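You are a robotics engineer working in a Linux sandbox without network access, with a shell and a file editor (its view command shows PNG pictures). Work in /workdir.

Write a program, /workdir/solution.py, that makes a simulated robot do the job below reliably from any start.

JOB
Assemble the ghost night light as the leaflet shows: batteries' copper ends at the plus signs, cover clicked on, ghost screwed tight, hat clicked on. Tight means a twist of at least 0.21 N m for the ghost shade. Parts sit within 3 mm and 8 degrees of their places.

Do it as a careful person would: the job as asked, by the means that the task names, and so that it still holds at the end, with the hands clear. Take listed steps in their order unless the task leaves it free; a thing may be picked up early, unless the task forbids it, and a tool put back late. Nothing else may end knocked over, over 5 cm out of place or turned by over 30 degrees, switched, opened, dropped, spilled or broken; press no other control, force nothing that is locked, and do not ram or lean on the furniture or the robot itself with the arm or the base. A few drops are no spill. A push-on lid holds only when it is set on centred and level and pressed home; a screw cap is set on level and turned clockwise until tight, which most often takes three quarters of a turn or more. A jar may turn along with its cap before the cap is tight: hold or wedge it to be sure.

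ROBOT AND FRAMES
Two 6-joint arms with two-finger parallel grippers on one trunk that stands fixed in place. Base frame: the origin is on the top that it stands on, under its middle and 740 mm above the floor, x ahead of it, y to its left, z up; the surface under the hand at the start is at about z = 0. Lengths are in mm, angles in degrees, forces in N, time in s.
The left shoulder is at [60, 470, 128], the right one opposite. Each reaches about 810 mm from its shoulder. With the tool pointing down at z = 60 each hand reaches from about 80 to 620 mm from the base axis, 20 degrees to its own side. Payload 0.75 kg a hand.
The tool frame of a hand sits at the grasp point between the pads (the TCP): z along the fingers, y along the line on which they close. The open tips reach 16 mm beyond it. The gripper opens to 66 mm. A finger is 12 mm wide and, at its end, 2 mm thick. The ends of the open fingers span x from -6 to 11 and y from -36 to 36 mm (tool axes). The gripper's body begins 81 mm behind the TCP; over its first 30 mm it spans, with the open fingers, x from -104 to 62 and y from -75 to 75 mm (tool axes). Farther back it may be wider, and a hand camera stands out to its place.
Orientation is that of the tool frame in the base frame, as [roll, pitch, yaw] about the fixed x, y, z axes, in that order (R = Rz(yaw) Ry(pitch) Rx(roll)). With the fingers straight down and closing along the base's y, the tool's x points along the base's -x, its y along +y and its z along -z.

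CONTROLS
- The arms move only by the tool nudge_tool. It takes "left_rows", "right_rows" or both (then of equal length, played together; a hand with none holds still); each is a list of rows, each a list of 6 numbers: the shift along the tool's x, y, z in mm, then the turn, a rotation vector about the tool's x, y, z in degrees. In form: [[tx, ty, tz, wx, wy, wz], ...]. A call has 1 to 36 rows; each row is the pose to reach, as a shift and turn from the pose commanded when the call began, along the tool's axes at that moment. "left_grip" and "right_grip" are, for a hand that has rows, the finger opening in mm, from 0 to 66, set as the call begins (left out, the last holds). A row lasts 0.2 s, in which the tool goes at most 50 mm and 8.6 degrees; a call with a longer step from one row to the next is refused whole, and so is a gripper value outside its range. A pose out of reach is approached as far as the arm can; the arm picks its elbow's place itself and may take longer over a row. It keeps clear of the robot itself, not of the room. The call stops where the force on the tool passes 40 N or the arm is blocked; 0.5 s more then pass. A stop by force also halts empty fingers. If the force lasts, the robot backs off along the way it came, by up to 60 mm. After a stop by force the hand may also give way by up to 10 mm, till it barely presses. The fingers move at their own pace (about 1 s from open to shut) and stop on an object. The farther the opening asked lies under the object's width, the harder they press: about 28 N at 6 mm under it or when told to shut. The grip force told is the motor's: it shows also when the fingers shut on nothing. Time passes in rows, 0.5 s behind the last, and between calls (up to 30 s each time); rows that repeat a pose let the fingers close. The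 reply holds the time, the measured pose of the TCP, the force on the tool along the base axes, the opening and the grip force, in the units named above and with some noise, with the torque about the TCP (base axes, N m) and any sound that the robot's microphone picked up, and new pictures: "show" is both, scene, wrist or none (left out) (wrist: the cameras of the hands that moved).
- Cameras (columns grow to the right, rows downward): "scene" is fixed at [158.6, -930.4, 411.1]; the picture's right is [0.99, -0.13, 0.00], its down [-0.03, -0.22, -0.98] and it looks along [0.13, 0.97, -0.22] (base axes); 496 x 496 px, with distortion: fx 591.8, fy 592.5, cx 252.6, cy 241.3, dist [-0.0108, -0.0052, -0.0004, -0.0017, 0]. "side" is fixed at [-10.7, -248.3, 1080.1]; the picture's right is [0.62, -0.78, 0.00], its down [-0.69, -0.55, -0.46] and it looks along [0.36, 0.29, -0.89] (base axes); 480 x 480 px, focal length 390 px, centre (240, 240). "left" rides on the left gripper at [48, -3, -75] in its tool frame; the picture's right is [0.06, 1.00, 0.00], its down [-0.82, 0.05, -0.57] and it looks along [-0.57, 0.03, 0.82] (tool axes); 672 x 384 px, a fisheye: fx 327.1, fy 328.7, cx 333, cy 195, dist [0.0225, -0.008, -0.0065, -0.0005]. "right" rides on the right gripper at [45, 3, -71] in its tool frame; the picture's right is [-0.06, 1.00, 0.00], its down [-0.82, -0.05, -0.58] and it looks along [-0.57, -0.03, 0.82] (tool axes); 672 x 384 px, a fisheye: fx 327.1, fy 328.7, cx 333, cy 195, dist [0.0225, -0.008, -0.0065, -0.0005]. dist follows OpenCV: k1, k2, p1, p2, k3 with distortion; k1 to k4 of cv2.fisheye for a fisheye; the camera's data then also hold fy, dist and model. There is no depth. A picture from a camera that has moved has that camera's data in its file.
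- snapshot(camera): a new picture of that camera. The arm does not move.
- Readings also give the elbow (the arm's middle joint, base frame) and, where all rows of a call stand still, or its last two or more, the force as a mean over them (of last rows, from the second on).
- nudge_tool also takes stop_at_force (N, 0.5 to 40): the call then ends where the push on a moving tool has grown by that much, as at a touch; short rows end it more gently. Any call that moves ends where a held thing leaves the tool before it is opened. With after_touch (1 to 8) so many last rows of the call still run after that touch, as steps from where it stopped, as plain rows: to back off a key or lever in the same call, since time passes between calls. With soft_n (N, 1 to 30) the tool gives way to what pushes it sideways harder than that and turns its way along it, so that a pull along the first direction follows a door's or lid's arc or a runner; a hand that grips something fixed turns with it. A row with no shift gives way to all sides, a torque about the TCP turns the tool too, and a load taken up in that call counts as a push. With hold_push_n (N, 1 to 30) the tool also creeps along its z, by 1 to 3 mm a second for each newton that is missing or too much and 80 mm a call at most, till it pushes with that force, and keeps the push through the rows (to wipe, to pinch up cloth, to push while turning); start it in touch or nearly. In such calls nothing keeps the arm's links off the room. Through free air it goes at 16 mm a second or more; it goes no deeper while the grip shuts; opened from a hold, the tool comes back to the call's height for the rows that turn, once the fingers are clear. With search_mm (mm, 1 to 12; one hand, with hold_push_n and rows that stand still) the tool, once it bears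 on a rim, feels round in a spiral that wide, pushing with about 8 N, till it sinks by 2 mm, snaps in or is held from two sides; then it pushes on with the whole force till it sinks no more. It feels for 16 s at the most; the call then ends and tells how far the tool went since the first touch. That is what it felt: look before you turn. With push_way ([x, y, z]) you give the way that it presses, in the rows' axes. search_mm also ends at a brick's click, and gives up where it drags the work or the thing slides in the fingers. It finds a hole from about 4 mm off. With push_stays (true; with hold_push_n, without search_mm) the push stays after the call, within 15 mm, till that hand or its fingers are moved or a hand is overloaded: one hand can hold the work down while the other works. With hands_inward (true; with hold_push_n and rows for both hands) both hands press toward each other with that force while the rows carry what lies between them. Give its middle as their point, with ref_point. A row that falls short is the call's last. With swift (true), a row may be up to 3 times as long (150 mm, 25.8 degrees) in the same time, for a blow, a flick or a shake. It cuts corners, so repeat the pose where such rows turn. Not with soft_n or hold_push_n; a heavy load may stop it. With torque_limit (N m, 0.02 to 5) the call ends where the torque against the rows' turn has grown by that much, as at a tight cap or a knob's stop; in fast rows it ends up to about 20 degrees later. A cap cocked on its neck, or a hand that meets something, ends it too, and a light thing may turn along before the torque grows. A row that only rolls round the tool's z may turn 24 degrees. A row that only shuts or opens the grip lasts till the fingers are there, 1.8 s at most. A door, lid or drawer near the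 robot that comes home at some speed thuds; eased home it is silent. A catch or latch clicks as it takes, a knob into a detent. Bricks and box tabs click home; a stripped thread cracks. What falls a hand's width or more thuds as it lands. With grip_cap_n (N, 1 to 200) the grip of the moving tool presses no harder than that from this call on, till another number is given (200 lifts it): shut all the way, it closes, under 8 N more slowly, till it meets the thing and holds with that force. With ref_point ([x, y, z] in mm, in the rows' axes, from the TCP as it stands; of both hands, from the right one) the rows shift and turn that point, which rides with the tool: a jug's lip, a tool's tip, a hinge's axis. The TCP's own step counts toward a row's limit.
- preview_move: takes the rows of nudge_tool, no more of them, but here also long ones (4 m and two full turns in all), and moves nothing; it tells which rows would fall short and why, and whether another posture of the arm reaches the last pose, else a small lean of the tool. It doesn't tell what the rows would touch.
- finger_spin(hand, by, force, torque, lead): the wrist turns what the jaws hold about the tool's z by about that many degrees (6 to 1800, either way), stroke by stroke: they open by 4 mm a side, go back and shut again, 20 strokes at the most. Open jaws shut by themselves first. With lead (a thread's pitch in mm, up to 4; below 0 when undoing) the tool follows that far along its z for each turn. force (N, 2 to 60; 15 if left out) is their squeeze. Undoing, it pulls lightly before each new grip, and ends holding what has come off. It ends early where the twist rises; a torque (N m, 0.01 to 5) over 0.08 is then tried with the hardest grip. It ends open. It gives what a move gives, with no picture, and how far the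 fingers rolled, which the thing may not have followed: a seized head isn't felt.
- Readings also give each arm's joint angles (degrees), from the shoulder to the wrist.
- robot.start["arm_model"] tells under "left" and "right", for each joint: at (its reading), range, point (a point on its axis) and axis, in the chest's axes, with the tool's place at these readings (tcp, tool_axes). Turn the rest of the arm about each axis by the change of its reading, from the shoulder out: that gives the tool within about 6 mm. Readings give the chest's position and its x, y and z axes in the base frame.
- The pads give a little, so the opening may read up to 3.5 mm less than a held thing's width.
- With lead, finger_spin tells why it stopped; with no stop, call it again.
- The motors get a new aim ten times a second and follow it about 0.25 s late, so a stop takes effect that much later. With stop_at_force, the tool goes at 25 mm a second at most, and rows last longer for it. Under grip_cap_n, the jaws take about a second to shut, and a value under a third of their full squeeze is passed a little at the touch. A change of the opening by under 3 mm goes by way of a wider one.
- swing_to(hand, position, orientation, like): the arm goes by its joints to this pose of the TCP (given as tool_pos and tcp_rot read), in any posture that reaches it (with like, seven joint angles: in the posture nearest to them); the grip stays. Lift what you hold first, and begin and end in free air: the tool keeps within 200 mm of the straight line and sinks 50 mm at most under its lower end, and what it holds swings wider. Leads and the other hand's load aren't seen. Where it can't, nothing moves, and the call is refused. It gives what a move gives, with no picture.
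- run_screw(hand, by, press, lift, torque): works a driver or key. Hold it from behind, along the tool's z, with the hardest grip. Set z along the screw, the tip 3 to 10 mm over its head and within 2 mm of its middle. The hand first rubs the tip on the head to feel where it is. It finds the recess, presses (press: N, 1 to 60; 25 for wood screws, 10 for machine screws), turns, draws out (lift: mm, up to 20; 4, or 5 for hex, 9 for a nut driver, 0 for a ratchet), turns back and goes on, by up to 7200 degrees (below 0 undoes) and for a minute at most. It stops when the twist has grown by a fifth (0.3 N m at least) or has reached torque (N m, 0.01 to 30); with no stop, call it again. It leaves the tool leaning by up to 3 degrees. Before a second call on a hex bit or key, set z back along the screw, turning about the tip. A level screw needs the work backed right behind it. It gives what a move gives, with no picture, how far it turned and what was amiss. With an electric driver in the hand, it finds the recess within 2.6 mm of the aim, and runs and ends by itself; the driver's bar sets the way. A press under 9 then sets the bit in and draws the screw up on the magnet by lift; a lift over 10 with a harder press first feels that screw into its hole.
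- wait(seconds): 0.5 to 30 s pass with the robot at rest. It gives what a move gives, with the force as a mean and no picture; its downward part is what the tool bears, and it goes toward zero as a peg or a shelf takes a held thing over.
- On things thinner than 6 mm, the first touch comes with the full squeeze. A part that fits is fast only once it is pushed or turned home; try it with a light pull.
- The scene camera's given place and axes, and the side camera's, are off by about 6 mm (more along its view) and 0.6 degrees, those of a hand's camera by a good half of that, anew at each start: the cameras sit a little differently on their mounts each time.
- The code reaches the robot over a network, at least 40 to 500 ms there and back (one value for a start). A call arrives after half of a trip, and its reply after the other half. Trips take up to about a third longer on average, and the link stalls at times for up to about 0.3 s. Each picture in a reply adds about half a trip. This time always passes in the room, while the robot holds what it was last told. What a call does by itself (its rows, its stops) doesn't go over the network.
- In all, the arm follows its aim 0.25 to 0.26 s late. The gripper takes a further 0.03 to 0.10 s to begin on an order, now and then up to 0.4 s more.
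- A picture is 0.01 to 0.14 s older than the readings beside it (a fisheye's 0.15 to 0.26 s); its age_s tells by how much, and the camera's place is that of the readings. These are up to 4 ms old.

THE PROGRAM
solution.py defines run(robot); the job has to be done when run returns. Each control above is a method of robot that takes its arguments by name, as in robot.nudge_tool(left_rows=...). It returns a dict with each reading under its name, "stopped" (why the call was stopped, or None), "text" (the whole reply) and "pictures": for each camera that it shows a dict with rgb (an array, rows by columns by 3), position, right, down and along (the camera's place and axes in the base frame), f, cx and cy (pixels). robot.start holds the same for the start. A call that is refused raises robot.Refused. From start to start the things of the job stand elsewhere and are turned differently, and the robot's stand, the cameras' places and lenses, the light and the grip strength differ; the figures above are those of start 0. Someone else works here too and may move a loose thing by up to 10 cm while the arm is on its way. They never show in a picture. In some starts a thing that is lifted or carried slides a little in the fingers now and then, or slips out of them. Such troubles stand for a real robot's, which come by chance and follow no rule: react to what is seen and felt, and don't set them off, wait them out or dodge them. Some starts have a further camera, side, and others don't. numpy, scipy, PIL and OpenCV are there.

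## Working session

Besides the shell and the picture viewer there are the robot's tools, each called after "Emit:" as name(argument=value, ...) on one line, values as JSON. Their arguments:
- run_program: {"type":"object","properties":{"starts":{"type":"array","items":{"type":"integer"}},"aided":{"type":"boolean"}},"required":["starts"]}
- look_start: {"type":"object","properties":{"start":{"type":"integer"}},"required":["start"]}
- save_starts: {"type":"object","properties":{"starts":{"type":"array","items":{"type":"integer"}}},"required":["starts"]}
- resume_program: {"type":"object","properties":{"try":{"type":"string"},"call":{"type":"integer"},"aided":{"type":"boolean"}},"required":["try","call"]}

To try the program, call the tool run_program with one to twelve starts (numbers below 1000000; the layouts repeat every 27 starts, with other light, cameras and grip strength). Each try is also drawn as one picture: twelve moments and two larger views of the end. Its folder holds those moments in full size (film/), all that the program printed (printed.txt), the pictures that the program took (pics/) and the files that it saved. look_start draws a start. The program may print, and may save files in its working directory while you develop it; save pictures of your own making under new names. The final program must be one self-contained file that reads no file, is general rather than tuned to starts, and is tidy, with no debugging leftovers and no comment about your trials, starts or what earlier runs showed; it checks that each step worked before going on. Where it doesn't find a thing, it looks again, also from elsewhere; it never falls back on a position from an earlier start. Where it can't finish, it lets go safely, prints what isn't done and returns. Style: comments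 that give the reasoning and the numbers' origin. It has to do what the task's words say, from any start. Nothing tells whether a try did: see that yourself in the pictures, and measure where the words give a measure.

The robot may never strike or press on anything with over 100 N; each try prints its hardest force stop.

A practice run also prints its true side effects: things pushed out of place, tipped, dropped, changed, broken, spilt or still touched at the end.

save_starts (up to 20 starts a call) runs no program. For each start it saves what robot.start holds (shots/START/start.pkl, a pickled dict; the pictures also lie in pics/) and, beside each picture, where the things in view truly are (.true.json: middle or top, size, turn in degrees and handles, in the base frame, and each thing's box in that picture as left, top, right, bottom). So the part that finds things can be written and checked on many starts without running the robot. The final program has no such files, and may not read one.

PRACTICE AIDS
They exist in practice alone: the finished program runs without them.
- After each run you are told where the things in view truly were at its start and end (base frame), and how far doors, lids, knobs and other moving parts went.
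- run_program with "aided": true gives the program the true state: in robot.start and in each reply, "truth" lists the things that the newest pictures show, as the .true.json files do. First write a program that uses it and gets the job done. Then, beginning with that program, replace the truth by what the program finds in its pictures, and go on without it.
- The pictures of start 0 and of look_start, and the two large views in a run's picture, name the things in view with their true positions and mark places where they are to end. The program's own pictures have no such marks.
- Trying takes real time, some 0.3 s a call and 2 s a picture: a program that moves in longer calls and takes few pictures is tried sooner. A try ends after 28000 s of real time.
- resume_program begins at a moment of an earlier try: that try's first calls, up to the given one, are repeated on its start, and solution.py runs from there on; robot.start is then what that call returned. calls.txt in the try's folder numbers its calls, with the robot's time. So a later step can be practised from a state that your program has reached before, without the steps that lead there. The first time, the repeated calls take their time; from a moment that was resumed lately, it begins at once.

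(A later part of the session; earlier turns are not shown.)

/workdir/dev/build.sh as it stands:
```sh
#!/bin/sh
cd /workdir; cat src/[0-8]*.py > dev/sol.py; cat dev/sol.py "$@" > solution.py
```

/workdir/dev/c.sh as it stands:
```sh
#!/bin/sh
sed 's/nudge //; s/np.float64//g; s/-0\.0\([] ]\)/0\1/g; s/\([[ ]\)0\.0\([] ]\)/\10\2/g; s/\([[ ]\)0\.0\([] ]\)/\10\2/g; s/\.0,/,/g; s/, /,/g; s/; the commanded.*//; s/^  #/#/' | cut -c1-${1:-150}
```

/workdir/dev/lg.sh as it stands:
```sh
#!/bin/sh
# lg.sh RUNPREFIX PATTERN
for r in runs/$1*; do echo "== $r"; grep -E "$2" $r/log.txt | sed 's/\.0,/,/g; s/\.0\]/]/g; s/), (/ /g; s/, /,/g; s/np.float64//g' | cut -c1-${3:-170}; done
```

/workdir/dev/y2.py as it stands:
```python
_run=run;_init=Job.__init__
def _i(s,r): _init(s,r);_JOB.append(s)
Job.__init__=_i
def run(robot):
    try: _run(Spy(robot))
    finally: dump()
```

Emit:
run_program(starts=[67,68,69,70,71,72,73,74,75,77,78,79])

```text
start 67: the program ran to its end; ended at 405 s after 292 calls; force stops 0; side effects: none; picture: runs/054_start67/film.png
truly, at the start (base frame, mm): green battery middle [234.0, 242.0, 7.0], turned -179.0 degrees; green battery middle [228.0, 149.0, 7.0], turned -34.0 degrees; bulb cover middle [367.0, 335.0, 12.0], turned -113.0 degrees; ghost shade middle [316.0, -14.0, 48.0], turned -125.0 degrees; witch hat middle [215.0, 53.0, 23.0], turned -50.0 degrees; eyeball stopper middle [261.0, -359.0, 25.0], turned -90.0 degrees; potion stand middle [366.0, -297.0, 10.0], turned -90.0 degrees; pumpkin stopper middle [261.0, -315.0, 26.0], turned -90.0 degrees; leaflet middle [645.0, -297.0, 133.0], turned -90.0 degrees; oval potion bottle middle [261.0, -212.0, 35.0], turned -110.0 degrees; night light base middle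 [361.0, 183.0, 15.0], turned -90.0 degrees; round potion bottle middle [416.0, -132.0, 35.0], turned -70.0 degrees; six-sided potion bottle middle [261.0, -137.0, 35.0], turned -75.0 degrees; square potion bottle middle [341.0, -92.0, 35.0], turned -115.0 degrees; leaflet middle [670.0, 292.0, 133.0], turned -87.0 degrees
truly, at the end (base frame, mm): green battery middle [376.0, 183.0, 18.0], turned -90.0 degrees; green battery middle [346.0, 183.0, 17.0], turned -90.0 degrees; bulb cover middle [361.0, 183.0, 36.0], turned -89.0 degrees; ghost shade middle [361.0, 183.0, 82.0], turned -91.0 degrees; witch hat middle [361.0, 183.0, 146.0], turned -21.0 degrees; eyeball stopper middle [261.0, -359.0, 25.0], turned -90.0 degrees; potion stand middle [366.0, -297.0, 10.0], turned -90.0 degrees; pumpkin stopper middle [261.0, -315.0, 26.0], turned -90.0 degrees; night light base middle [361.0, 183.0, 15.0], turned -90.0 degrees; leaflet middle [670.0, 292.0, 133.0], turned -87.0 degrees; leaflet middle [645.0, -297.0, 133.0], turned -90.0 degrees; oval potion bottle middle [261.0, -212.0, 35.0], turned -110.0 degrees; round potion bottle middle [416.0, -132.0, 35.0], turned -70.0 degrees; six-sided potion bottle middle [261.0, -137.0, 35.0], turned -75.0 degrees; square potion bottle middle [341.0, -92.0, 35.0], turned -115.0 degrees
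Not yet done (cover clicked on): the cover didn't snap on. Trying again.

start 68: the program ran to its end; ended at 466 s after 332 calls; force stops 0; side effects: none; picture: runs/054_start68/film.png
truly, at the start (base frame, mm): green battery middle [102.0, 130.0, 7.0], turned -68.0 degrees; green battery middle [245.0, 84.0, 7.0], turned -170.0 degrees; bulb cover middle [364.0, 302.0, 11.0], turned 3.0 degrees; ghost shade middle [488.0, 237.0, 48.0], turned 94.0 degrees; witch hat middle [387.0, 77.0, 23.0], turned 159.0 degrees; eyeball stopper middle [261.0, -359.0, 25.0], turned -90.0 degrees; potion stand middle [366.0, -297.0, 10.0], turned -90.0 degrees; pumpkin stopper middle [261.0, -315.0, 26.0], turned -90.0 degrees; leaflet middle [645.0, -297.0, 133.0], turned -90.0 degrees; oval potion bottle middle [261.0, -212.0, 35.0], turned -110.0 degrees; round potion bottle middle [416.0, -132.0, 35.0], turned -70.0 degrees; six-sided potion bottle middle [261.0, -137.0, 35.0], turned -75.0 degrees; night light base middle [361.0, 183.0, 15.0], turned -90.0 degrees; square potion bottle middle [341.0, -92.0, 35.0], turned -115.0 degrees
truly, at the end (base frame, mm): green battery middle [346.0, 183.0, 17.0], turned -90.0 degrees; green battery middle [376.0, 183.0, 17.0], turned -89.0 degrees; bulb cover middle [360.0, 183.0, 36.0], turned -90.0 degrees; ghost shade middle [360.0, 183.0, 82.0], turned -117.0 degrees; witch hat middle [360.0, 183.0, 146.0], turned -166.0 degrees; eyeball stopper middle [261.0, -359.0, 25.0], turned -90.0 degrees; potion stand middle [366.0, -297.0, 10.0], turned -90.0 degrees; pumpkin stopper middle [261.0, -315.0, 26.0], turned -90.0 degrees; night light base middle [360.0, 183.0, 15.0], turned -90.0 degrees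; leaflet middle [645.0, -297.0, 133.0], turned -90.0 degrees; leaflet middle [667.0, 210.0, 133.0], turned -92.0 degrees; oval potion bottle middle [261.0, -212.0, 35.0], turned -110.0 degrees; round potion bottle middle [416.0, -132.0, 35.0], turned -70.0 degrees; six-sided potion bottle middle [261.0, -137.0, 35.0], turned -75.0 degrees; square potion bottle middle [341.0, -92.0, 35.0], turned -115.0 degrees
Not yet done (cover clicked on): the cover didn't snap on. Trying again.
Not yet done (hat clicked on): the hat didn't snap on. Trying again.

start 69: the program ran to its end; ended at 426 s after 285 calls; force stops 0; side effects: none; picture: runs/054_start69/film.png
truly, at the start (base frame, mm): green battery middle [205.0, 70.0, 7.0], turned 174.0 degrees; green battery middle [256.0, 226.0, 7.0], turned 103.0 degrees; bulb cover middle [387.0, 398.0, 11.0], turned -57.0 degrees; ghost shade middle [499.0, 80.0, 48.0], turned -97.0 degrees; witch hat middle [309.0, 35.0, 23.0], turned -162.0 degrees; square potion bottle middle [341.0, -92.0, 35.0], turned -115.0 degrees; six-sided potion bottle middle [261.0, -137.0, 35.0], turned -75.0 degrees; round potion bottle middle [416.0, -132.0, 35.0], turned -70.0 degrees; oval potion bottle middle [261.0, -212.0, 35.0], turned -110.0 degrees; night light base middle [361.0, 183.0, 15.0], turned -90.0 degrees; potion stand middle [366.0, -297.0, 10.0], turned -90.0 degrees; pumpkin stopper middle [261.0, -315.0, 26.0], turned -90.0 degrees; eyeball stopper middle [261.0, -359.0, 25.0], turned -90.0 degrees; leaflet middle [658.0, 193.0, 133.0], turned -92.0 degrees
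truly, at the end (base frame, mm): green battery middle [375.0, 184.0, 16.0], turned -91.0 degrees; green battery middle [346.0, 184.0, 17.0], turned -91.0 degrees; bulb cover middle [360.0, 184.0, 36.0], turned 90.0 degrees; ghost shade middle [360.0, 184.0, 82.0], turned -97.0 degrees; witch hat middle [360.0, 184.0, 146.0], turned -147.0 degrees; eyeball stopper middle [261.0, -359.0, 25.0], turned -90.0 degrees; pumpkin stopper middle [261.0, -315.0, 26.0], turned -90.0 degrees; potion stand middle [366.0, -297.0, 10.0], turned -90.0 degrees; night light base middle [360.0, 184.0, 15.0], turned -90.0 degrees; oval potion bottle middle [261.0, -212.0, 35.0], turned -110.0 degrees; leaflet middle [658.0, 193.0, 133.0], turned -92.0 degrees; six-sided potion bottle middle [261.0, -137.0, 35.0], turned -75.0 degrees; round potion bottle middle [416.0, -132.0, 35.0], turned -70.0 degrees; leaflet middle [645.0, -297.0, 133.0], turned -90.0 degrees; square potion bottle middle [341.0, -92.0, 35.0], turned -115.0 degrees
Not yet done (cover clicked on): the cover isn't where it was. Trying again.

start 70: the program ran to its end; ended at 582 s after 421 calls; force stops 0; side effects: none; picture: runs/054_start70/film.png
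truly, at the start (base frame, mm): green battery middle [129.0, 163.0, 7.0], turned 51.0 degrees; green battery middle [390.0, 308.0, 7.0], turned -27.0 degrees; bulb cover middle [310.0, 397.0, 11.0], turned 2.0 degrees; ghost shade middle [361.0, 73.0, 48.0], turned 150.0 degrees; witch hat middle [205.0, 127.0, 23.0], turned -71.0 degrees; square potion bottle middle [341.0, -92.0, 35.0], turned -115.0 degrees; six-sided potion bottle middle [261.0, -137.0, 35.0], turned -75.0 degrees; round potion bottle middle [416.0, -132.0, 35.0], turned -70.0 degrees; night light base middle [361.0, 183.0, 15.0], turned -90.0 degrees; oval potion bottle middle [261.0, -212.0, 35.0], turned -110.0 degrees; potion stand middle [366.0, -297.0, 10.0], turned -90.0 degrees; pumpkin stopper middle [261.0, -315.0, 26.0], turned -90.0 degrees; leaflet middle [633.0, 184.0, 133.0], turned -82.0 degrees; eyeball stopper middle [261.0, -360.0, 25.0], turned -90.0 degrees
truly, at the end (base frame, mm): green battery middle [346.0, 183.0, 17.0], turned -90.0 degrees; green battery middle [376.0, 183.0, 17.0], turned -90.0 degrees; bulb cover middle [361.0, 183.0, 36.0], turned -90.0 degrees; ghost shade middle [361.0, 183.0, 82.0], turned 173.0 degrees; witch hat middle [361.0, 183.0, 146.0], turned -41.0 degrees; eyeball stopper middle [261.0, -360.0, 25.0], turned -90.0 degrees; pumpkin stopper middle [261.0, -315.0, 26.0], turned -90.0 degrees; potion stand middle [366.0, -297.0, 10.0], turned -90.0 degrees; night light base middle [361.0, 183.0, 15.0], turned -90.0 degrees; oval potion bottle middle [261.0, -212.0, 35.0], turned -110.0 degrees; leaflet middle [633.0, 184.0, 133.0], turned -82.0 degrees; six-sided potion bottle middle [261.0, -137.0, 35.0], turned -75.0 degrees; round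 potion bottle middle [416.0, -132.0, 35.0], turned -70.0 degrees; leaflet middle [645.0, -297.0, 133.0], turned -90.0 degrees; square potion bottle middle [341.0, -92.0, 35.0], turned -115.0 degrees
Not yet done (cover clicked on): the cover didn't snap on. Trying again.
Not yet done (cover clicked on): the cover didn't snap on. Trying again.
Not yet done (cover clicked on): the cover didn't snap on. Trying again.
Not yet done (cover clicked on): the cover didn't snap on. Trying again.
Not yet done (cover clicked on): the cover didn't snap on. Trying again.

start 71: the program ran to its end; ended at 470 s after 272 calls; force stops 0; side effects: none; picture: runs/054_start71/film.png
truly, at the start (base frame, mm): green battery middle [197.0, 252.0, 7.0], turned -73.0 degrees; green battery middle [239.0, 146.0, 7.0], turned -12.0 degrees; bulb cover middle [389.0, 379.0, 11.0], turned 111.0 degrees; ghost shade middle [480.0, 178.0, 48.0], turned -52.0 degrees; witch hat middle [369.0, 75.0, 23.0], turned 98.0 degrees; eyeball stopper middle [261.0, -359.0, 25.0], turned -90.0 degrees; potion stand middle [366.0, -297.0, 10.0], turned -90.0 degrees; pumpkin stopper middle [261.0, -315.0, 26.0], turned -90.0 degrees; leaflet middle [645.0, -297.0, 133.0], turned -90.0 degrees; oval potion bottle middle [261.0, -212.0, 35.0], turned -110.0 degrees; night light base middle [361.0, 183.0, 15.0], turned -90.0 degrees; round potion bottle middle [416.0, -132.0, 35.0], turned -70.0 degrees; six-sided potion bottle middle [261.0, -137.0, 35.0], turned -75.0 degrees; square potion bottle middle [341.0, -92.0, 35.0], turned -115.0 degrees
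truly, at the end (base frame, mm): green battery middle [376.0, 183.0, 17.0], turned -90.0 degrees; green battery middle [346.0, 183.0, 17.0], turned -90.0 degrees; bulb cover middle [361.0, 183.0, 36.0], turned 90.0 degrees; ghost shade middle [361.0, 183.0, 82.0], turned 96.0 degrees; witch hat middle [361.0, 183.0, 146.0], turned -168.0 degrees; eyeball stopper middle [261.0, -359.0, 25.0], turned -90.0 degrees; potion stand middle [366.0, -297.0, 10.0], turned -90.0 degrees; pumpkin stopper middle [261.0, -315.0, 26.0], turned -90.0 degrees; night light base middle [361.0, 183.0, 15.0], turned -90.0 degrees; leaflet middle [645.0, -297.0, 133.0], turned -90.0 degrees; oval potion bottle middle [261.0, -212.0, 35.0], turned -110.0 degrees; leaflet middle [662.0, 185.0, 133.0], turned -88.0 degrees; round potion bottle middle [416.0, -132.0, 35.0], turned -70.0 degrees; six-sided potion bottle middle [261.0, -137.0, 35.0], turned -75.0 degrees; square potion bottle middle [341.0, -92.0, 35.0], turned -115.0 degrees

start 72: the program ran to its end; ended at 529 s after 319 calls; force stops 0; side effects: none; picture: runs/054_start72/film.png
truly, at the start (base frame, mm): green battery middle [488.0, 316.0, 7.0], turned -58.0 degrees; green battery middle [344.0, 42.0, 7.0], turned -150.0 degrees; bulb cover middle [374.0, 355.0, 11.0], turned -104.0 degrees; ghost shade middle [483.0, 157.0, 48.0], turned 56.0 degrees; witch hat middle [265.0, -41.0, 23.0], turned 128.0 degrees; square potion bottle middle [341.0, -92.0, 35.0], turned -115.0 degrees; six-sided potion bottle middle [261.0, -137.0, 35.0], turned -75.0 degrees; round potion bottle middle [416.0, -132.0, 35.0], turned -70.0 degrees; night light base middle [361.0, 183.0, 15.0], turned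 -90.0 degrees; oval potion bottle middle [261.0, -212.0, 35.0], turned -110.0 degrees; potion stand middle [366.0, -297.0, 10.0], turned -90.0 degrees; pumpkin stopper middle [261.0, -315.0, 26.0], turned -90.0 degrees; eyeball stopper middle [261.0, -359.0, 25.0], turned -90.0 degrees; leaflet middle [668.0, 222.0, 133.0], turned -89.0 degrees
truly, at the end (base frame, mm): green battery middle [376.0, 183.0, 17.0], turned -89.0 degrees; green battery middle [346.0, 183.0, 17.0], turned -90.0 degrees; bulb cover middle [361.0, 183.0, 36.0], turned -90.0 degrees; ghost shade middle [361.0, 183.0, 82.0], turned -160.0 degrees; witch hat middle [361.0, 183.0, 146.0], turned 157.0 degrees; eyeball stopper middle [261.0, -359.0, 25.0], turned -90.0 degrees; pumpkin stopper middle [261.0, -315.0, 26.0], turned -90.0 degrees; potion stand middle [366.0, -297.0, 10.0], turned -90.0 degrees; night light base middle [361.0, 183.0, 15.0], turned -90.0 degrees; oval potion bottle middle [261.0, -212.0, 35.0], turned -110.0 degrees; leaflet middle [668.0, 222.0, 133.0], turned -89.0 degrees; six-sided potion bottle middle [261.0, -137.0, 35.0], turned -75.0 degrees; leaflet middle [645.0, -297.0, 133.0], turned -90.0 degrees; round potion bottle middle [416.0, -132.0, 35.0], turned -70.0 degrees; square potion bottle middle [341.0, -92.0, 35.0], turned -115.0 degrees
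Not yet done (cover clicked on): the cover didn't snap on. Trying again.

start 73: the program ran to its end; ended at 848 s after 618 calls; force stops 0; side effects: none; picture: runs/054_start73/film.png
truly, at the start (base frame, mm): green battery middle [377.0, 304.0, 7.0], turned -54.0 degrees; green battery middle [492.0, 223.0, 7.0], turned -11.0 degrees; bulb cover middle [456.0, 431.0, 11.0], turned 127.0 degrees; ghost shade middle [375.0, 36.0, 48.0], turned 129.0 degrees; witch hat middle [149.0, 176.0, 23.0], turned -98.0 degrees; eyeball stopper middle [261.0, -359.0, 25.0], turned -90.0 degrees; potion stand middle [366.0, -297.0, 10.0], turned -90.0 degrees; pumpkin stopper middle [261.0, -315.0, 26.0], turned -90.0 degrees; leaflet middle [645.0, -297.0, 133.0], turned -90.0 degrees; night light base middle [361.0, 183.0, 15.0], turned -90.0 degrees; oval potion bottle middle [261.0, -212.0, 35.0], turned -110.0 degrees; round potion bottle middle [416.0, -132.0, 35.0], turned -70.0 degrees; six-sided potion bottle middle [261.0, -137.0, 35.0], turned -75.0 degrees; square potion bottle middle [341.0, -92.0, 35.0], turned -115.0 degrees; leaflet middle [637.0, 181.0, 133.0], turned -90.0 degrees
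truly, at the end (base frame, mm): green battery middle [376.0, 183.0, 17.0], turned -92.0 degrees; green battery middle [346.0, 183.0, 16.0], turned -90.0 degrees; bulb cover middle [361.0, 183.0, 36.0], turned -90.0 degrees; ghost shade middle [361.0, 183.0, 82.0], turned 142.0 degrees; witch hat middle [361.0, 183.0, 146.0], turned -73.0 degrees; eyeball stopper middle [261.0, -359.0, 25.0], turned -90.0 degrees; potion stand middle [366.0, -297.0, 10.0], turned -90.0 degrees; pumpkin stopper middle [261.0, -315.0, 26.0], turned -90.0 degrees; night light base middle [361.0, 183.0, 15.0], turned -90.0 degrees; leaflet middle [645.0, -297.0, 133.0], turned -90.0 degrees; leaflet middle [637.0, 181.0, 133.0], turned -90.0 degrees; oval potion bottle middle [261.0, -212.0, 35.0], turned -110.0 degrees; round potion bottle middle [416.0, -132.0, 35.0], turned -70.0 degrees; six-sided potion bottle middle [261.0, -137.0, 35.0], turned -75.0 degrees; square potion bottle middle [341.0, -92.0, 35.0], turned -115.0 degrees
Not yet done (first battery in): stopped in row 34 (left hand): the held thing left the tool; the commanded pose is now the measured one. Trying again.
Not yet done (first battery in): the battery can't be brought to its place as it is held. Trying again.
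Not yet done (first battery in): the battery didn't snap in. Trying again.
Not yet done (first battery in): the battery didn't snap in. Trying again.
Not yet done (cover clicked on): the cover didn't snap on. Trying again.
Not yet done (cover clicked on): the cover didn't snap on. Trying again.
Not yet done (cover clicked on): the cover didn't snap on. Trying again.
Not yet done (cover clicked on): the cover didn't snap on. Trying again.
Not yet done (cover clicked on): the cover didn't snap on. Trying again.
Not yet done (cover clicked on): the cover didn't snap on. Trying again.

start 74: the program ran to its end; ended at 392 s after 272 calls; force stops 0; side effects: none; picture: runs/054_start74/film.png
truly, at the start (base frame, mm): green battery middle [369.0, 316.0, 7.0], turned -146.0 degrees; green battery middle [180.0, 206.0, 7.0], turned 15.0 degrees; bulb cover middle [461.0, 322.0, 11.0], turned -88.0 degrees; ghost shade middle [431.0, -11.0, 48.0], turned 171.0 degrees; witch hat middle [278.0, 49.0, 23.0], turned -131.0 degrees; eyeball stopper middle [261.0, -359.0, 25.0], turned -90.0 degrees; potion stand middle [366.0, -297.0, 10.0], turned -90.0 degrees; pumpkin stopper middle [261.0, -315.0, 26.0], turned -90.0 degrees; leaflet middle [645.0, -297.0, 133.0], turned -90.0 degrees; oval potion bottle middle [261.0, -212.0, 35.0], turned -110.0 degrees; night light base middle [361.0, 183.0, 15.0], turned -90.0 degrees; round potion bottle middle [416.0, -132.0, 35.0], turned -70.0 degrees; six-sided potion bottle middle [261.0, -137.0, 35.0], turned -75.0 degrees; square potion bottle middle [341.0, -92.0, 35.0], turned -115.0 degrees
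truly, at the end (base frame, mm): green battery middle [376.0, 183.0, 17.0], turned -90.0 degrees; green battery middle [345.0, 183.0, 17.0], turned -90.0 degrees; bulb cover middle [360.0, 183.0, 36.0], turned 90.0 degrees; ghost shade middle [360.0, 183.0, 82.0], turned -173.0 degrees; witch hat middle [360.0, 183.0, 146.0], turned -114.0 degrees; eyeball stopper middle [261.0, -359.0, 25.0], turned -90.0 degrees; potion stand middle [366.0, -297.0, 10.0], turned -90.0 degrees; pumpkin stopper middle [261.0, -315.0, 26.0], turned -90.0 degrees; night light base middle [360.0, 183.0, 15.0], turned -90.0 degrees; leaflet middle [645.0, -297.0, 133.0], turned -90.0 degrees; leaflet middle [657.0, 206.0, 133.0], turned -95.0 degrees; oval potion bottle middle [261.0, -212.0, 35.0], turned -110.0 degrees; round potion bottle middle [416.0, -132.0, 35.0], turned -70.0 degrees; six-sided potion bottle middle [261.0, -137.0, 35.0], turned -75.0 degrees; square potion bottle middle [341.0, -92.0, 35.0], turned -115.0 degrees

start 75: the program ran to its end; ended at 484 s after 293 calls; force stops 0; side effects: none; picture: runs/054_start75/film.png
truly, at the start (base frame, mm): green battery middle [150.0, 134.0, 7.0], turned -167.0 degrees; green battery middle [280.0, 390.0, 7.0], turned -44.0 degrees; bulb cover middle [378.0, 345.0, 11.0], turned -96.0 degrees; ghost shade middle [400.0, 46.0, 48.0], turned 15.0 degrees; witch hat middle [299.0, -7.0, 23.0], turned -94.0 degrees; potion stand middle [316.0, -297.0, 10.0], turned -90.0 degrees; eyeball stopper middle [211.0, -359.0, 25.0], turned -90.0 degrees; leaflet middle [595.0, -297.0, 133.0], turned -90.0 degrees; pumpkin stopper middle [211.0, -315.0, 26.0], turned -90.0 degrees; night light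 base middle [311.0, 183.0, 15.0], turned -90.0 degrees; oval potion bottle middle [211.0, -212.0, 35.0], turned -110.0 degrees; round potion bottle middle [366.0, -132.0, 35.0], turned -70.0 degrees; six-sided potion bottle middle [211.0, -137.0, 35.0], turned -75.0 degrees; square potion bottle middle [291.0, -92.0, 35.0], turned -115.0 degrees; leaflet middle [625.0, 153.0, 133.0], turned -91.0 degrees
truly, at the end (base frame, mm): green battery middle [296.0, 184.0, 17.0], turned -91.0 degrees; green battery middle [326.0, 184.0, 17.0], turned -91.0 degrees; bulb cover middle [311.0, 184.0, 36.0], turned -90.0 degrees; ghost shade middle [311.0, 184.0, 82.0], turned 22.0 degrees; witch hat middle [311.0, 184.0, 146.0], turned -76.0 degrees; potion stand middle [316.0, -297.0, 10.0], turned -90.0 degrees; eyeball stopper middle [211.0, -359.0, 25.0], turned -90.0 degrees; leaflet middle [595.0, -297.0, 133.0], turned -90.0 degrees; pumpkin stopper middle [211.0, -315.0, 26.0], turned -90.0 degrees; night light base middle [311.0, 184.0, 15.0], turned -90.0 degrees; leaflet middle [625.0, 153.0, 133.0], turned -91.0 degrees; oval potion bottle middle [211.0, -212.0, 35.0], turned -110.0 degrees; round potion bottle middle [366.0, -132.0, 35.0], turned -70.0 degrees; six-sided potion bottle middle [211.0, -137.0, 35.0], turned -75.0 degrees; square potion bottle middle [291.0, -92.0, 35.0], turned -115.0 degrees
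Not yet done (cover clicked on): the cover didn't snap on. Trying again.

start 77: the program ran to its end; ended at 456 s after 324 calls; force stops 0; side effects: none; picture: runs/054_start77/film.png
truly, at the start (base frame, mm): green battery middle [277.0, 193.0, 7.0], turned -119.0 degrees; green battery middle [268.0, 345.0, 13.0], turned -174.0 degrees; bulb cover middle [487.0, 381.0, 11.0], turned 61.0 degrees; ghost shade middle [479.0, 153.0, 48.0], turned 38.0 degrees; witch hat middle [252.0, 65.0, 23.0], turned 31.0 degrees; eyeball stopper middle [261.0, -359.0, 25.0], turned -90.0 degrees; potion stand middle [366.0, -297.0, 10.0], turned -90.0 degrees; pumpkin stopper middle [261.0, -315.0, 26.0], turned -90.0 degrees; leaflet middle [645.0, -297.0, 133.0], turned -90.0 degrees; oval potion bottle middle [261.0, -212.0, 35.0], turned -110.0 degrees; night light base middle [361.0, 183.0, 15.0], turned -90.0 degrees; round potion bottle middle [416.0, -132.0, 35.0], turned -70.0 degrees; six-sided potion bottle middle [261.0, -137.0, 35.0], turned -75.0 degrees; square potion bottle middle [341.0, -92.0, 35.0], turned -115.0 degrees
truly, at the end (base frame, mm): green battery middle [376.0, 184.0, 17.0], turned -91.0 degrees; green battery middle [346.0, 184.0, 16.0], turned -91.0 degrees; bulb cover middle [361.0, 184.0, 36.0], turned -90.0 degrees; ghost shade middle [361.0, 184.0, 82.0], turned 176.0 degrees; witch hat middle [361.0, 184.0, 146.0], turned 46.0 degrees; eyeball stopper middle [261.0, -359.0, 25.0], turned -90.0 degrees; potion stand middle [366.0, -297.0, 10.0], turned -90.0 degrees; pumpkin stopper middle [261.0, -315.0, 26.0], turned -90.0 degrees; night light base middle [361.0, 184.0, 15.0], turned -90.0 degrees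; leaflet middle [645.0, -297.0, 133.0], turned -90.0 degrees; leaflet middle [683.0, 244.0, 133.0], turned -90.0 degrees; oval potion bottle middle [261.0, -212.0, 35.0], turned -110.0 degrees; round potion bottle middle [416.0, -132.0, 35.0], turned -70.0 degrees; six-sided potion bottle middle [261.0, -137.0, 35.0], turned -75.0 degrees; square potion bottle middle [341.0, -92.0, 35.0], turned -115.0 degrees
Not yet done (cover clicked on): the cover isn't where it was. Trying again.
Not yet done (cover clicked on): the cover didn't snap on. Trying again.

start 78: the program ran to its end; ended at 415 s after 291 calls; force stops 0; side effects: none; picture: runs/054_start78/film.png
truly, at the start (base frame, mm): green battery middle [283.0, 233.0, 7.0], turned 109.0 degrees; green battery middle [286.0, 435.0, 7.0], turned -34.0 degrees; bulb cover middle [373.0, 337.0, 11.0], turned 129.0 degrees; ghost shade middle [354.0, 25.0, 48.0], turned 33.0 degrees; witch hat middle [215.0, 35.0, 23.0], turned -119.0 degrees; eyeball stopper middle [261.0, -359.0, 25.0], turned -90.0 degrees; potion stand middle [366.0, -297.0, 10.0], turned -90.0 degrees; pumpkin stopper middle [261.0, -315.0, 26.0], turned -90.0 degrees; leaflet middle [645.0, -297.0, 133.0], turned -90.0 degrees; oval potion bottle middle [261.0, -212.0, 35.0], turned -110.0 degrees; night light base middle [361.0, 183.0, 15.0], turned -90.0 degrees; round potion bottle middle [416.0, -132.0, 35.0], turned -70.0 degrees; six-sided potion bottle middle [261.0, -137.0, 35.0], turned -75.0 degrees; square potion bottle middle [341.0, -92.0, 35.0], turned -115.0 degrees
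truly, at the end (base frame, mm): green battery middle [346.0, 184.0, 17.0], turned -90.0 degrees; green battery middle [376.0, 184.0, 17.0], turned -90.0 degrees; bulb cover middle [360.0, 184.0, 36.0], turned 90.0 degrees; ghost shade middle [360.0, 184.0, 82.0], turned 55.0 degrees; witch hat middle [360.0, 184.0, 146.0], turned -89.0 degrees; eyeball stopper middle [261.0, -359.0, 25.0], turned -90.0 degrees; potion stand middle [366.0, -297.0, 10.0], turned -90.0 degrees; pumpkin stopper middle [261.0, -315.0, 26.0], turned -90.0 degrees; night light base middle [360.0, 184.0, 15.0], turned -90.0 degrees; leaflet middle [645.0, -297.0, 133.0], turned -90.0 degrees; oval potion bottle middle [261.0, -212.0, 35.0], turned -110.0 degrees; leaflet middle [646.0, 154.0, 133.0], turned -96.0 degrees; round potion bottle middle [416.0, -132.0, 35.0], turned -70.0 degrees; six-sided potion bottle middle [261.0, -137.0, 35.0], turned -75.0 degrees; square potion bottle middle [341.0, -92.0, 35.0], turned -115.0 degrees
Not yet done (second battery in): the battery isn't where it was. Trying again.

start 79: the program ran to its end; ended at 438 s after 267 calls; force stops 0; side effects: none; picture: runs/054_start79/film.png
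truly, at the start (base frame, mm): green battery middle [160.0, 255.0, 7.0], turned 88.0 degrees; green battery middle [94.0, 237.0, 7.0], turned 27.0 degrees; bulb cover middle [315.0, 361.0, 11.0], turned 162.0 degrees; ghost shade middle [169.0, 148.0, 48.0], turned -19.0 degrees; witch hat middle [258.0, 10.0, 23.0], turned 3.0 degrees; potion stand middle [316.0, -297.0, 10.0], turned -90.0 degrees; eyeball stopper middle [211.0, -359.0, 25.0], turned -90.0 degrees; leaflet middle [595.0, -297.0, 133.0], turned -90.0 degrees; pumpkin stopper middle [211.0, -315.0, 26.0], turned -90.0 degrees; night light base middle [311.0, 183.0, 15.0], turned -90.0 degrees; oval potion bottle middle [211.0, -212.0, 35.0], turned -110.0 degrees; leaflet middle [625.0, 254.0, 133.0], turned -88.0 degrees; round potion bottle middle [366.0, -132.0, 35.0], turned -70.0 degrees; six-sided potion bottle middle [211.0, -137.0, 35.0], turned -75.0 degrees; square potion bottle middle [291.0, -92.0, 35.0], turned -115.0 degrees
truly, at the end (base frame, mm): green battery middle [326.0, 184.0, 16.0], turned -90.0 degrees; green battery middle [296.0, 184.0, 17.0], turned -90.0 degrees; bulb cover middle [311.0, 184.0, 36.0], turned 90.0 degrees; ghost shade middle [311.0, 184.0, 82.0], turned 18.0 degrees; witch hat middle [311.0, 184.0, 146.0], turned 20.0 degrees; potion stand middle [316.0, -297.0, 10.0], turned -90.0 degrees; eyeball stopper middle [211.0, -359.0, 25.0], turned -90.0 degrees; leaflet middle [595.0, -297.0, 133.0], turned -90.0 degrees; leaflet middle [625.0, 254.0, 133.0], turned -88.0 degrees; pumpkin stopper middle [211.0, -315.0, 26.0], turned -90.0 degrees; night light base middle [311.0, 184.0, 15.0], turned -90.0 degrees; oval potion bottle middle [211.0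, -212.0, 35.0], turned -110.0 degrees; round potion bottle middle [366.0, -132.0, 35.0], turned -70.0 degrees; six-sided potion bottle middle [211.0, -137.0, 35.0], turned -75.0 degrees; square potion bottle middle [291.0, -92.0, 35.0], turned -115.0 degrees
Not yet done (second battery in): the battery isn't where it was. Trying again.
```

```bash
cd /workdir && cp solution.py keep/v3.py && dev/build.sh dev/trace.py dev/y2.py; cat dev/seq.py
```

```text
# seq.py RUN KIND : the part's believed offset from its seat and the force, through each lowering
from t import *
import re
for r in sorted(glob.glob('runs/%s*'%sys.argv[1])):
    A=pickle.load(open(r+'/states.pkl','rb'));L=open(r+'/log.txt').read().split('\n');print(r)
    for i,l in enumerate(L):
        if l.startswith('LOWER '+sys.argv[2]):
            j=i-1
            while L[j].startswith('  #'): j-=1
            out=[];low=99
            for k in L[j+1:i]:
                n=int(re.search(r'#(\d+)',k).group(1));p=np.array(re.search(r'@ \[(.*?)\]',k).group(1).split(),float);F=eval(re.search(r'F (\[.*?\])',k).group(1))
                S=A[n];c=Calibration();vars(c).update(S['cal']);R=S['hand'].get('reading')
                if R is None: R=S['hand']['aim'].copy();R[:3,3]=p
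                T=inv(c.base@S['bench']['play'])@c.true(R)@A[n-1]['job']['held']
                row=np.array(re.search(r'nudge \[(.*?)\]',k).group(1).split(),float)
                if row[2]<-1: break
                out.append('%.1f,%.1f,%.1f:%d%s%s'%(*T[:3,3],F[2],'*'*('snap' in k),'~'*int(abs(row[2])<.7)))
            print(' ',l.split()[2][0],' '.join(out[-int(sys.argv[3]):]))
```

Emit:
run_program(starts=[70,73], aided=true)

```text
start 70: the program ran to its end; ended at 521 s after 377 calls; force stops 0; side effects: none; picture: runs/055_start70/film.png
truly, at the start (base frame, mm): green battery middle [129.0, 163.0, 7.0], turned 51.0 degrees; green battery middle [390.0, 308.0, 7.0], turned -27.0 degrees; bulb cover middle [310.0, 397.0, 11.0], turned 2.0 degrees; ghost shade middle [361.0, 73.0, 48.0], turned 150.0 degrees; witch hat middle [205.0, 127.0, 23.0], turned -71.0 degrees; square potion bottle middle [341.0, -92.0, 35.0], turned -115.0 degrees; six-sided potion bottle middle [261.0, -137.0, 35.0], turned -75.0 degrees; round potion bottle middle [416.0, -132.0, 35.0], turned -70.0 degrees; night light base middle [361.0, 183.0, 15.0], turned -90.0 degrees; oval potion bottle middle [261.0, -212.0, 35.0], turned -110.0 degrees; potion stand middle [366.0, -297.0, 10.0], turned -90.0 degrees; pumpkin stopper middle [261.0, -315.0, 26.0], turned -90.0 degrees; leaflet middle [633.0, 184.0, 133.0], turned -82.0 degrees; eyeball stopper middle [261.0, -360.0, 25.0], turned -90.0 degrees
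truly, at the end (base frame, mm): green battery middle [346.0, 183.0, 17.0], turned -91.0 degrees; green battery middle [376.0, 183.0, 16.0], turned -91.0 degrees; bulb cover middle [361.0, 183.0, 36.0], turned -90.0 degrees; ghost shade middle [361.0, 183.0, 82.0], turned 175.0 degrees; witch hat middle [361.0, 183.0, 146.0], turned -39.0 degrees; eyeball stopper middle [261.0, -360.0, 25.0], turned -90.0 degrees; pumpkin stopper middle [261.0, -315.0, 26.0], turned -90.0 degrees; potion stand middle [366.0, -297.0, 10.0], turned -90.0 degrees; night light base middle [361.0, 183.0, 15.0], turned -90.0 degrees; oval potion bottle middle [261.0, -212.0, 35.0], turned -110.0 degrees; leaflet middle [633.0, 184.0, 133.0], turned -82.0 degrees; six-sided potion bottle middle [261.0, -137.0, 35.0], turned -75.0 degrees; round potion bottle middle [416.0, -132.0, 35.0], turned -70.0 degrees; leaflet middle [645.0, -297.0, 133.0], turned -90.0 degrees; square potion bottle middle [341.0, -92.0, 35.0], turned -115.0 degrees
Not yet done (cover clicked on): the cover didn't snap on. Trying again.
Not yet done (cover clicked on): the cover didn't snap on. Trying again.
Not yet done (cover clicked on): the cover didn't snap on. Trying again.

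start 73: the program ran to its end; ended at 402 s after 278 calls; force stops 0; side effects: none; picture: runs/055_start73/film.png
truly, at the start (base frame, mm): green battery middle [377.0, 304.0, 7.0], turned -54.0 degrees; green battery middle [492.0, 223.0, 7.0], turned -11.0 degrees; bulb cover middle [456.0, 431.0, 11.0], turned 127.0 degrees; ghost shade middle [375.0, 36.0, 48.0], turned 129.0 degrees; witch hat middle [149.0, 176.0, 23.0], turned -98.0 degrees; eyeball stopper middle [261.0, -359.0, 25.0], turned -90.0 degrees; potion stand middle [366.0, -297.0, 10.0], turned -90.0 degrees; pumpkin stopper middle [261.0, -315.0, 26.0], turned -90.0 degrees; leaflet middle [645.0, -297.0, 133.0], turned -90.0 degrees; night light base middle [361.0, 183.0, 15.0], turned -90.0 degrees; oval potion bottle middle [261.0, -212.0, 35.0], turned -110.0 degrees; round potion bottle middle [416.0, -132.0, 35.0], turned -70.0 degrees; six-sided potion bottle middle [261.0, -137.0, 35.0], turned -75.0 degrees; square potion bottle middle [341.0, -92.0, 35.0], turned -115.0 degrees; leaflet middle [637.0, 181.0, 133.0], turned -90.0 degrees
truly, at the end (base frame, mm): green battery middle [375.0, 183.0, 17.0], turned -91.0 degrees; green battery middle [346.0, 183.0, 17.0], turned -89.0 degrees; bulb cover middle [360.0, 183.0, 36.0], turned -90.0 degrees; ghost shade middle [360.0, 183.0, 82.0], turned 143.0 degrees; witch hat middle [360.0, 183.0, 146.0], turned -73.0 degrees; eyeball stopper middle [261.0, -359.0, 25.0], turned -90.0 degrees; potion stand middle [366.0, -297.0, 10.0], turned -90.0 degrees; pumpkin stopper middle [261.0, -315.0, 26.0], turned -90.0 degrees; night light base middle [360.0, 183.0, 15.0], turned -90.0 degrees; leaflet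 middle [645.0, -297.0, 133.0], turned -90.0 degrees; leaflet middle [637.0, 181.0, 133.0], turned -90.0 degrees; oval potion bottle middle [261.0, -212.0, 35.0], turned -110.0 degrees; round potion bottle middle [416.0, -132.0, 35.0], turned -70.0 degrees; six-sided potion bottle middle [261.0, -137.0, 35.0], turned -75.0 degrees; square potion bottle middle [341.0, -92.0, 35.0], turned -115.0 degrees
```

```bash
cd /workdir && dev/lg.sh 055 'TROUBLE|LOCATE|UNSEEN|pop|REST|twist True|LOWER|FETCHED cover' 200
```

```text
== runs/055_start70
LOWER battery True [0.6 0.6 0.4 -1.0 0.5 -0.4] [([346,182,18],-91,11 [390,308,7],-27,0 [361,182,15],-90,0)]
LOWER battery True [-0.6 0.7 -1.0 -0.0 -0.3 0] [([347,182,18],-91,11 [377,182,16],-91,6 [362,182,15],-90,0)]
FETCHED cover [0.3 0.0 -27.6 0.0 0.1 18] [([310,398,11],2,0)]
LOWER cover False [-2.1 -1.1 27.8 0.8 1.4 0.4] [([360,181,64],3,1 [361,183,15],-90,0)]
TROUBLE in close_cover the cover didn't snap on
FETCHED cover [0.5 -0.0 -32.6 -0.3 0.2 108.1] [([360,181,64],3,1)]
LOWER cover False [0.5 2.5 18.9 0.4 -1.0 -0.3] [([362,183,62],-90,1 [360,184,15],-90,0)]
TROUBLE in close_cover the cover didn't snap on
FETCHED cover [0.8 0.3 -33.0 1.6 -0.1 -159.1] [([362,183,62],-90,1)]
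LOWER cover False [0.1 0.6 28.2 0.3 -0.4 0] [([362,183,65],0,1 [361,183,15],-90,0)]
TROUBLE in close_cover the cover didn't snap on
FETCHED cover [2.0 -0.4 -25.9 -0.5 -1.9 -68.9] [([362,183,65],0,1)]
LOWER cover True [-2.2 1.3 -0.8 -1.3 -0.6 0.1] [([361,183,36],-90,0 [361,183,15],-90,0)]
twist True ((32.68026744554345),1.25,0.265) False 711.56 [([361,183,36],-90,0 [361,183,82],175,0)]
LOWER hat True [-0.4 0.7 0.8 0.6 -0.2 -0.2] [([360,184,147],-39,0 [361,183,15],-90,0)]
== runs/055_start73
LOWER battery True [0.1 -0.2 2.4 -0.9 -0.5 0] [([377,304,7],-54,0 [347,183,17],-89,10 [362,183,15],-90,0)]
LOWER battery True [0.5 -0.3 0.8 0.0 0.2 0.1] [([376,183,17],-91,12 [346,183,17],-89,11 [361,183,15],-90,0)]
FETCHED cover [-0.2 0.0 -27.5 0.2 -0.0 -157.6] [([455,433,11],127,0)]
LOWER cover True [0.3 0.3 -0.3 0.1 -0.1 -0] [([360,183,36],-90,0 [360,184,15],-90,0)]
twist True ((31.742166677495902),1.25,0.265) False 714.33 [([362,182,36],-90,0 [362,182,82],143,0)]
LOWER hat True [-0.2 0.1 -1.3 0.1 0.7 0.2] [([359,183,147],-73,2 [360,183,15],-90,0)]
```

```bash
cd /workdir; awk '/FETCHED cover/{f=1} /GRASP ghost/{f=0} f' runs/055_start70/log.txt | grep -vE '^  #' | dev/c.sh 150; ./py dev/seq.py 055_start70 cover 22
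```

```text
FETCHED cover [0.3 0 -27.6 0 0.1 18.0] [([310,398,11.0],2,0)]
spot 32 COVER [0.2 -0.1 -4.9 -0.3 -0.2 0.1] z 62.66 m 0.97 s 0.72 
base 32 False [0 -0.3 0 0 0 0.1] 0.00 0.00
held [0.5 -0.1 -32.5 -0.2 -0.1 18.1] [364.9 183.3 75.9] [([362,186,73.0],1,0)]
spot 33 COVER [0 0 0 -0.1 0 0] z 52.94 m 0.98 s 0.72 
base 33 False [0 -0.3 0 0 0 0.1] 0.00 0.00
held [0.5 0 -32.6 -0.3 -0.1 18.1] [365.6 178.4 66.1] [([362,181,63.0],0,0)]
LOWER cover False [-2.1 -1.1 27.8 0.8 1.4 0.4] [([360,181,64.0],3,1),([361,183,15.0],-90,0)]
TROUBLE in close_cover the cover didn't snap on
FETCHED cover [0.5 0 -32.6 -0.3 0.2 108.1] [([360,181,64.0],3,1)]
spot 34 COVER [0.2 -0.3 -0.4 -1.1 -0.1 2.8] z 52.46 m 0.97 s 0.72 
base 34 False [0 -0.3 0 0 0 0.1] 0.00 0.00
held [0.7 0.2 -33.0 -1.1 -0.9 110.9] [365.4 181.6 65.7] [([362,184,63.0],-86,1)]
spot 35 COVER [0 -0.1 0 0.1 -0.1 0] z 55.03 m 0.95 s 0.72 
base 35 False [0 -0.3 0 0 0 0.1] 1.00 0.04
held [0.8 0.3 -33.0 -1.0 -0.9 110.9] [366.4 178.5 68.2] [([363,182,66.0],-90,0)]
LOWER cover False [0.5 2.5 18.9 0.4 -1.0 -0.3] [([362,183,62.0],-90,1),([360,184,15.0],-90,0)]
TROUBLE in close_cover the cover didn't snap on
FETCHED cover [0.8 0.3 -33.0 1.6 -0.1 -159.1] [([362,183,62.0],-90,1)]
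spot 36 COVER [0.5 -0.4 3.4 1.6 4.9 0.6] z 64.66 m 0.52 s 0.73 
base 36 False [0 -0.3 0 0 0 0.1] 1.00 0.10
held [1.4 0.1 -29.6 -5.6 0.9 -158.6] [366.0 180.8 77.8] [([362,183,78.0],0,1)]
spot 37 COVER [0.2 -0.6 3.7 -3.1 -4.4 -0.3] z 52.09 m 0.95 s 0.72 
base 37 False [0 -0.3 0 0 0 0.1] 0.91 0.05
held [2.0 -0.4 -25.9 1.3 -2.2 -158.9] [366.0 180.4 65.2] [([363,183,62.0],0,5)]
LOWER cover False [0.1 0.6 28.2 0.3 -0.4 0] [([362,183,65.0],0,1),([361,183,15.0],-90,0)]
TROUBLE in close_cover the cover didn't snap on
FETCHED cover [2.0 -0.4 -25.9 -0.5 -1.9 -68.9] [([362,183,65.0],0,1)]
spot 38 COVER [0.3 -0.1 0 0.7 -0.7 0.3] z 52.78 m 0.94 s 0.72 
base 38 False [0 -0.3 0 0 0 0.1] 1.00 0.05
held [2.0 0 -25.9 -0.7 -0.9 -68.6] [365.1 181.8 66.0] [([361,185,64.0],-89,2)]
spot 39 COVER [0 -0.1 -0.1 -0.1 -0.2 0] z 55.83 m 0.97 s 0.72 
base 39 False [0 -0.3 0 0 0 0.1] 1.00 0.07
held [2.0 0 -26.0 -0.5 -0.8 -68.6] [366.3 176.8 69.0] [([363,180,66.0],-90,1)]
LOWER cover True [-2.2 1.3 -0.8 -1.3 -0.6 0.1] [([361,183,36.0],-90,0),([361,183,15.0],-90,0)]
spot 40 COVER [-0.5 1.1 -0.1 0 0 0.1] z 25.94 m 1.00 s 0.89 
CHECKED cover [([360,183,36.0],-90,0)]
base 41 True [-0.4 0.7 0 0 0 0.2] 1.00 0.89
runs/055_start70
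  F 0.5,-1.8,42.6:6 -0.4,-0.8,40.4:5 -1.1,-0.5,37.0:2 -0.3,0.7,35.9:3 0.4,0.5,33.3:4 1.0,-0.3,31.8:4 1.1,-0.6,31.3:9 -1.3,-1.4,30.8:12~ -1.2,-1.4,30.8:11 -1.1,-1.5,30.8:15 -0.9,-1.6,30.7:16 -0.9,-2.1,30.8:18 -0.7,-2.4,30.4:22
  F -0.1,0.2,45.8:2 0.4,-1.0,44.8:2 0.6,-1.0,44.4:2 -0.2,-0.3,42.2:2 -0.4,-0.2,40.6:2 -0.1,-0.5,40.4:2 0.1,-0.6,40.1:3 -0.1,-0.6,38.7:4 0.8,0.8,38.0:3 -0.2,-1.0,36.2:4 -0.0,-0.7,34.5:5 -0.7,-0.4,32.8:5 -0.6,-0.1,30.8:6 0.7,0.9,29.1:6 1.3,0.4,28.5:9 1.4,0.3,28.3:11 1.0,0.6,27.7:6~ 0.9,0.6,27.7:10 1.0,0.4,27.6:14 1.2,0.3,27.5:18 1.3,0.1,27.3:22
  F -1.8,-0.5,49.9:-2 -0.1,0.4,48.1:2 0.3,-0.2,47.1:1 1.2,-1.1,46.0:3 0.7,-2.0,45.1:5 0.7,0.3,42.8:4 -0.7,-0.3,40.7:4 -0.7,-0.2,38.7:4 1.2,0.4,36.6:5 0.1,-0.2,34.4:6 -0.0,-0.4,32.5:5 -0.3,-0.2,31.4:7 0.6,-0.7,30.6:10 -0.9,1.0,30.0:8~ -0.7,0.7,30.1:13 -0.1,0.1,29.9:18 0.3,-0.2,29.9:18 0.6,-0.4,29.8:21
  T -0.6,-0.8,48.3:2 -0.5,-0.3,46.5:3 0.6,0.1,46.0:4 0.2,0.3,45.0:3 0.4,-0.7,44.1:4 -0.3,-0.1,43.3:4 0.1,-0.3,42.0:5 0.2,0.2,39.8:5 0.4,0.2,38.1:5 0.3,0.5,36.3:5 0.5,0.3,34.3:6 -0.7,-0.3,31.8:6 -0.6,-0.6,30.5:6 -0.0,-0.7,30.2:9 0.1,-0.8,29.9:13 -1.9,1.0,26.3:6~ -1.7,0.9,26.2:12 -1.4,0.5,26.2:14 -1.6,0.7,25.5:17*
```

```bash
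cd /workdir && for r in runs/045* runs/05[01]*; do echo -n "${r#runs/} "; awk '/FETCHED cover/{f=1} /GRASP ghost/{f=0} f' $r/log.txt | grep -E '^(held|FETCHED|LOWER)' | sed -E 's/^FETCHED cover \[[^ ]* [^ ]* ([^ ]*).*/F\1/; s/^held \[[^ ]* [^ ]* ([^ ]*).*/\1/; s/^LOWER cover (.).*/=\1/' | tr '\n' ' '; echo; done
```

```text
045_start38 F-26.3 -26.3 -26.3 =F F-26.3 -26.3 -26.3 =T 
045_start39 F-26.8 -26.6 -26.6 =F F-26.6 -26.0 -26.0 =T 
045_start40 F-26.0 -26.3 -26.3 =F F-26.3 -25.5 -25.4 =T 
045_start41 F-26.1 -25.7 -25.6 =F F-25.6 -27.3 -27.4 =T 
045_start42 F-26.8 -26.5 -26.5 =T 
045_start43 F-24.9 -25.1 -25.1 =F F-25.1 -25.2 -25.2 =T 
045_start44 F-26.6 -26.6 -26.6 =T 
045_start45 F-26.8 -29.2 -29.2 =F F-29.2 -28.6 -28.6 =T 
045_start46 F-26.1 -26.1 -26.1 =T 
045_start47 F-25.6 -25.7 -25.7 =T 
050_start48 F-25.8 -25.7 -25.8 =F F-25.8 -25.9 -25.8 =T 
050_start49 F-26.0 -29.1 -29.0 =F F-29.0 -28.5 -28.6 =T 
050_start50 F-28.3 -27.9 -27.9 =F F-27.9 -27.8 -27.8 =T 
050_start51 F-30.0 -31.6 -31.6 =T 
050_start52 F-26.8 -26.4 -26.5 =T 
050_start53 F-26.3 -25.9 -26.0 =F F-26.0 -25.8 -25.8 =T 
050_start54 F-27.5 -27.3 -27.2 =T 
050_start55 F-28.5 -27.3 -27.3 =F F-27.3 -27.4 -27.4 =T 
050_start56 F-27.2 -26.5 -26.4 =T 
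050_start57 F-26.7 -26.9 -26.9 =F F-26.9 -26.8 -26.8 =T 
051_start58 F-27.3 -28.4 -28.5 =T 
051_start59 F-25.8 -25.8 -25.9 =T 
051_start60 F-24.0 -24.2 -24.3 =F F-24.3 -24.1 -24.0 =T 
051_start61 F-26.5 -26.0 -26.0 =T 
051_start62 F-25.9 -25.7 -25.7 =T 
051_start63 F-25.6 -25.9 -26.0 =T 
051_start64 F-25.6 -25.9 -25.8 =F F-25.8 -25.6 -25.6 =T 
051_start65 F-25.4 -24.9 -24.9 =F F-24.9 -24.9 -25.0 =T 
051_start66 F-25.6 -30.9 -31.0 =F F-31.0 -30.3 -30.4 =T 
051_start76 F-25.3 F-27.3 -27.6 -27.7 =F F-27.7 -26.8 -26.8 =T 
```

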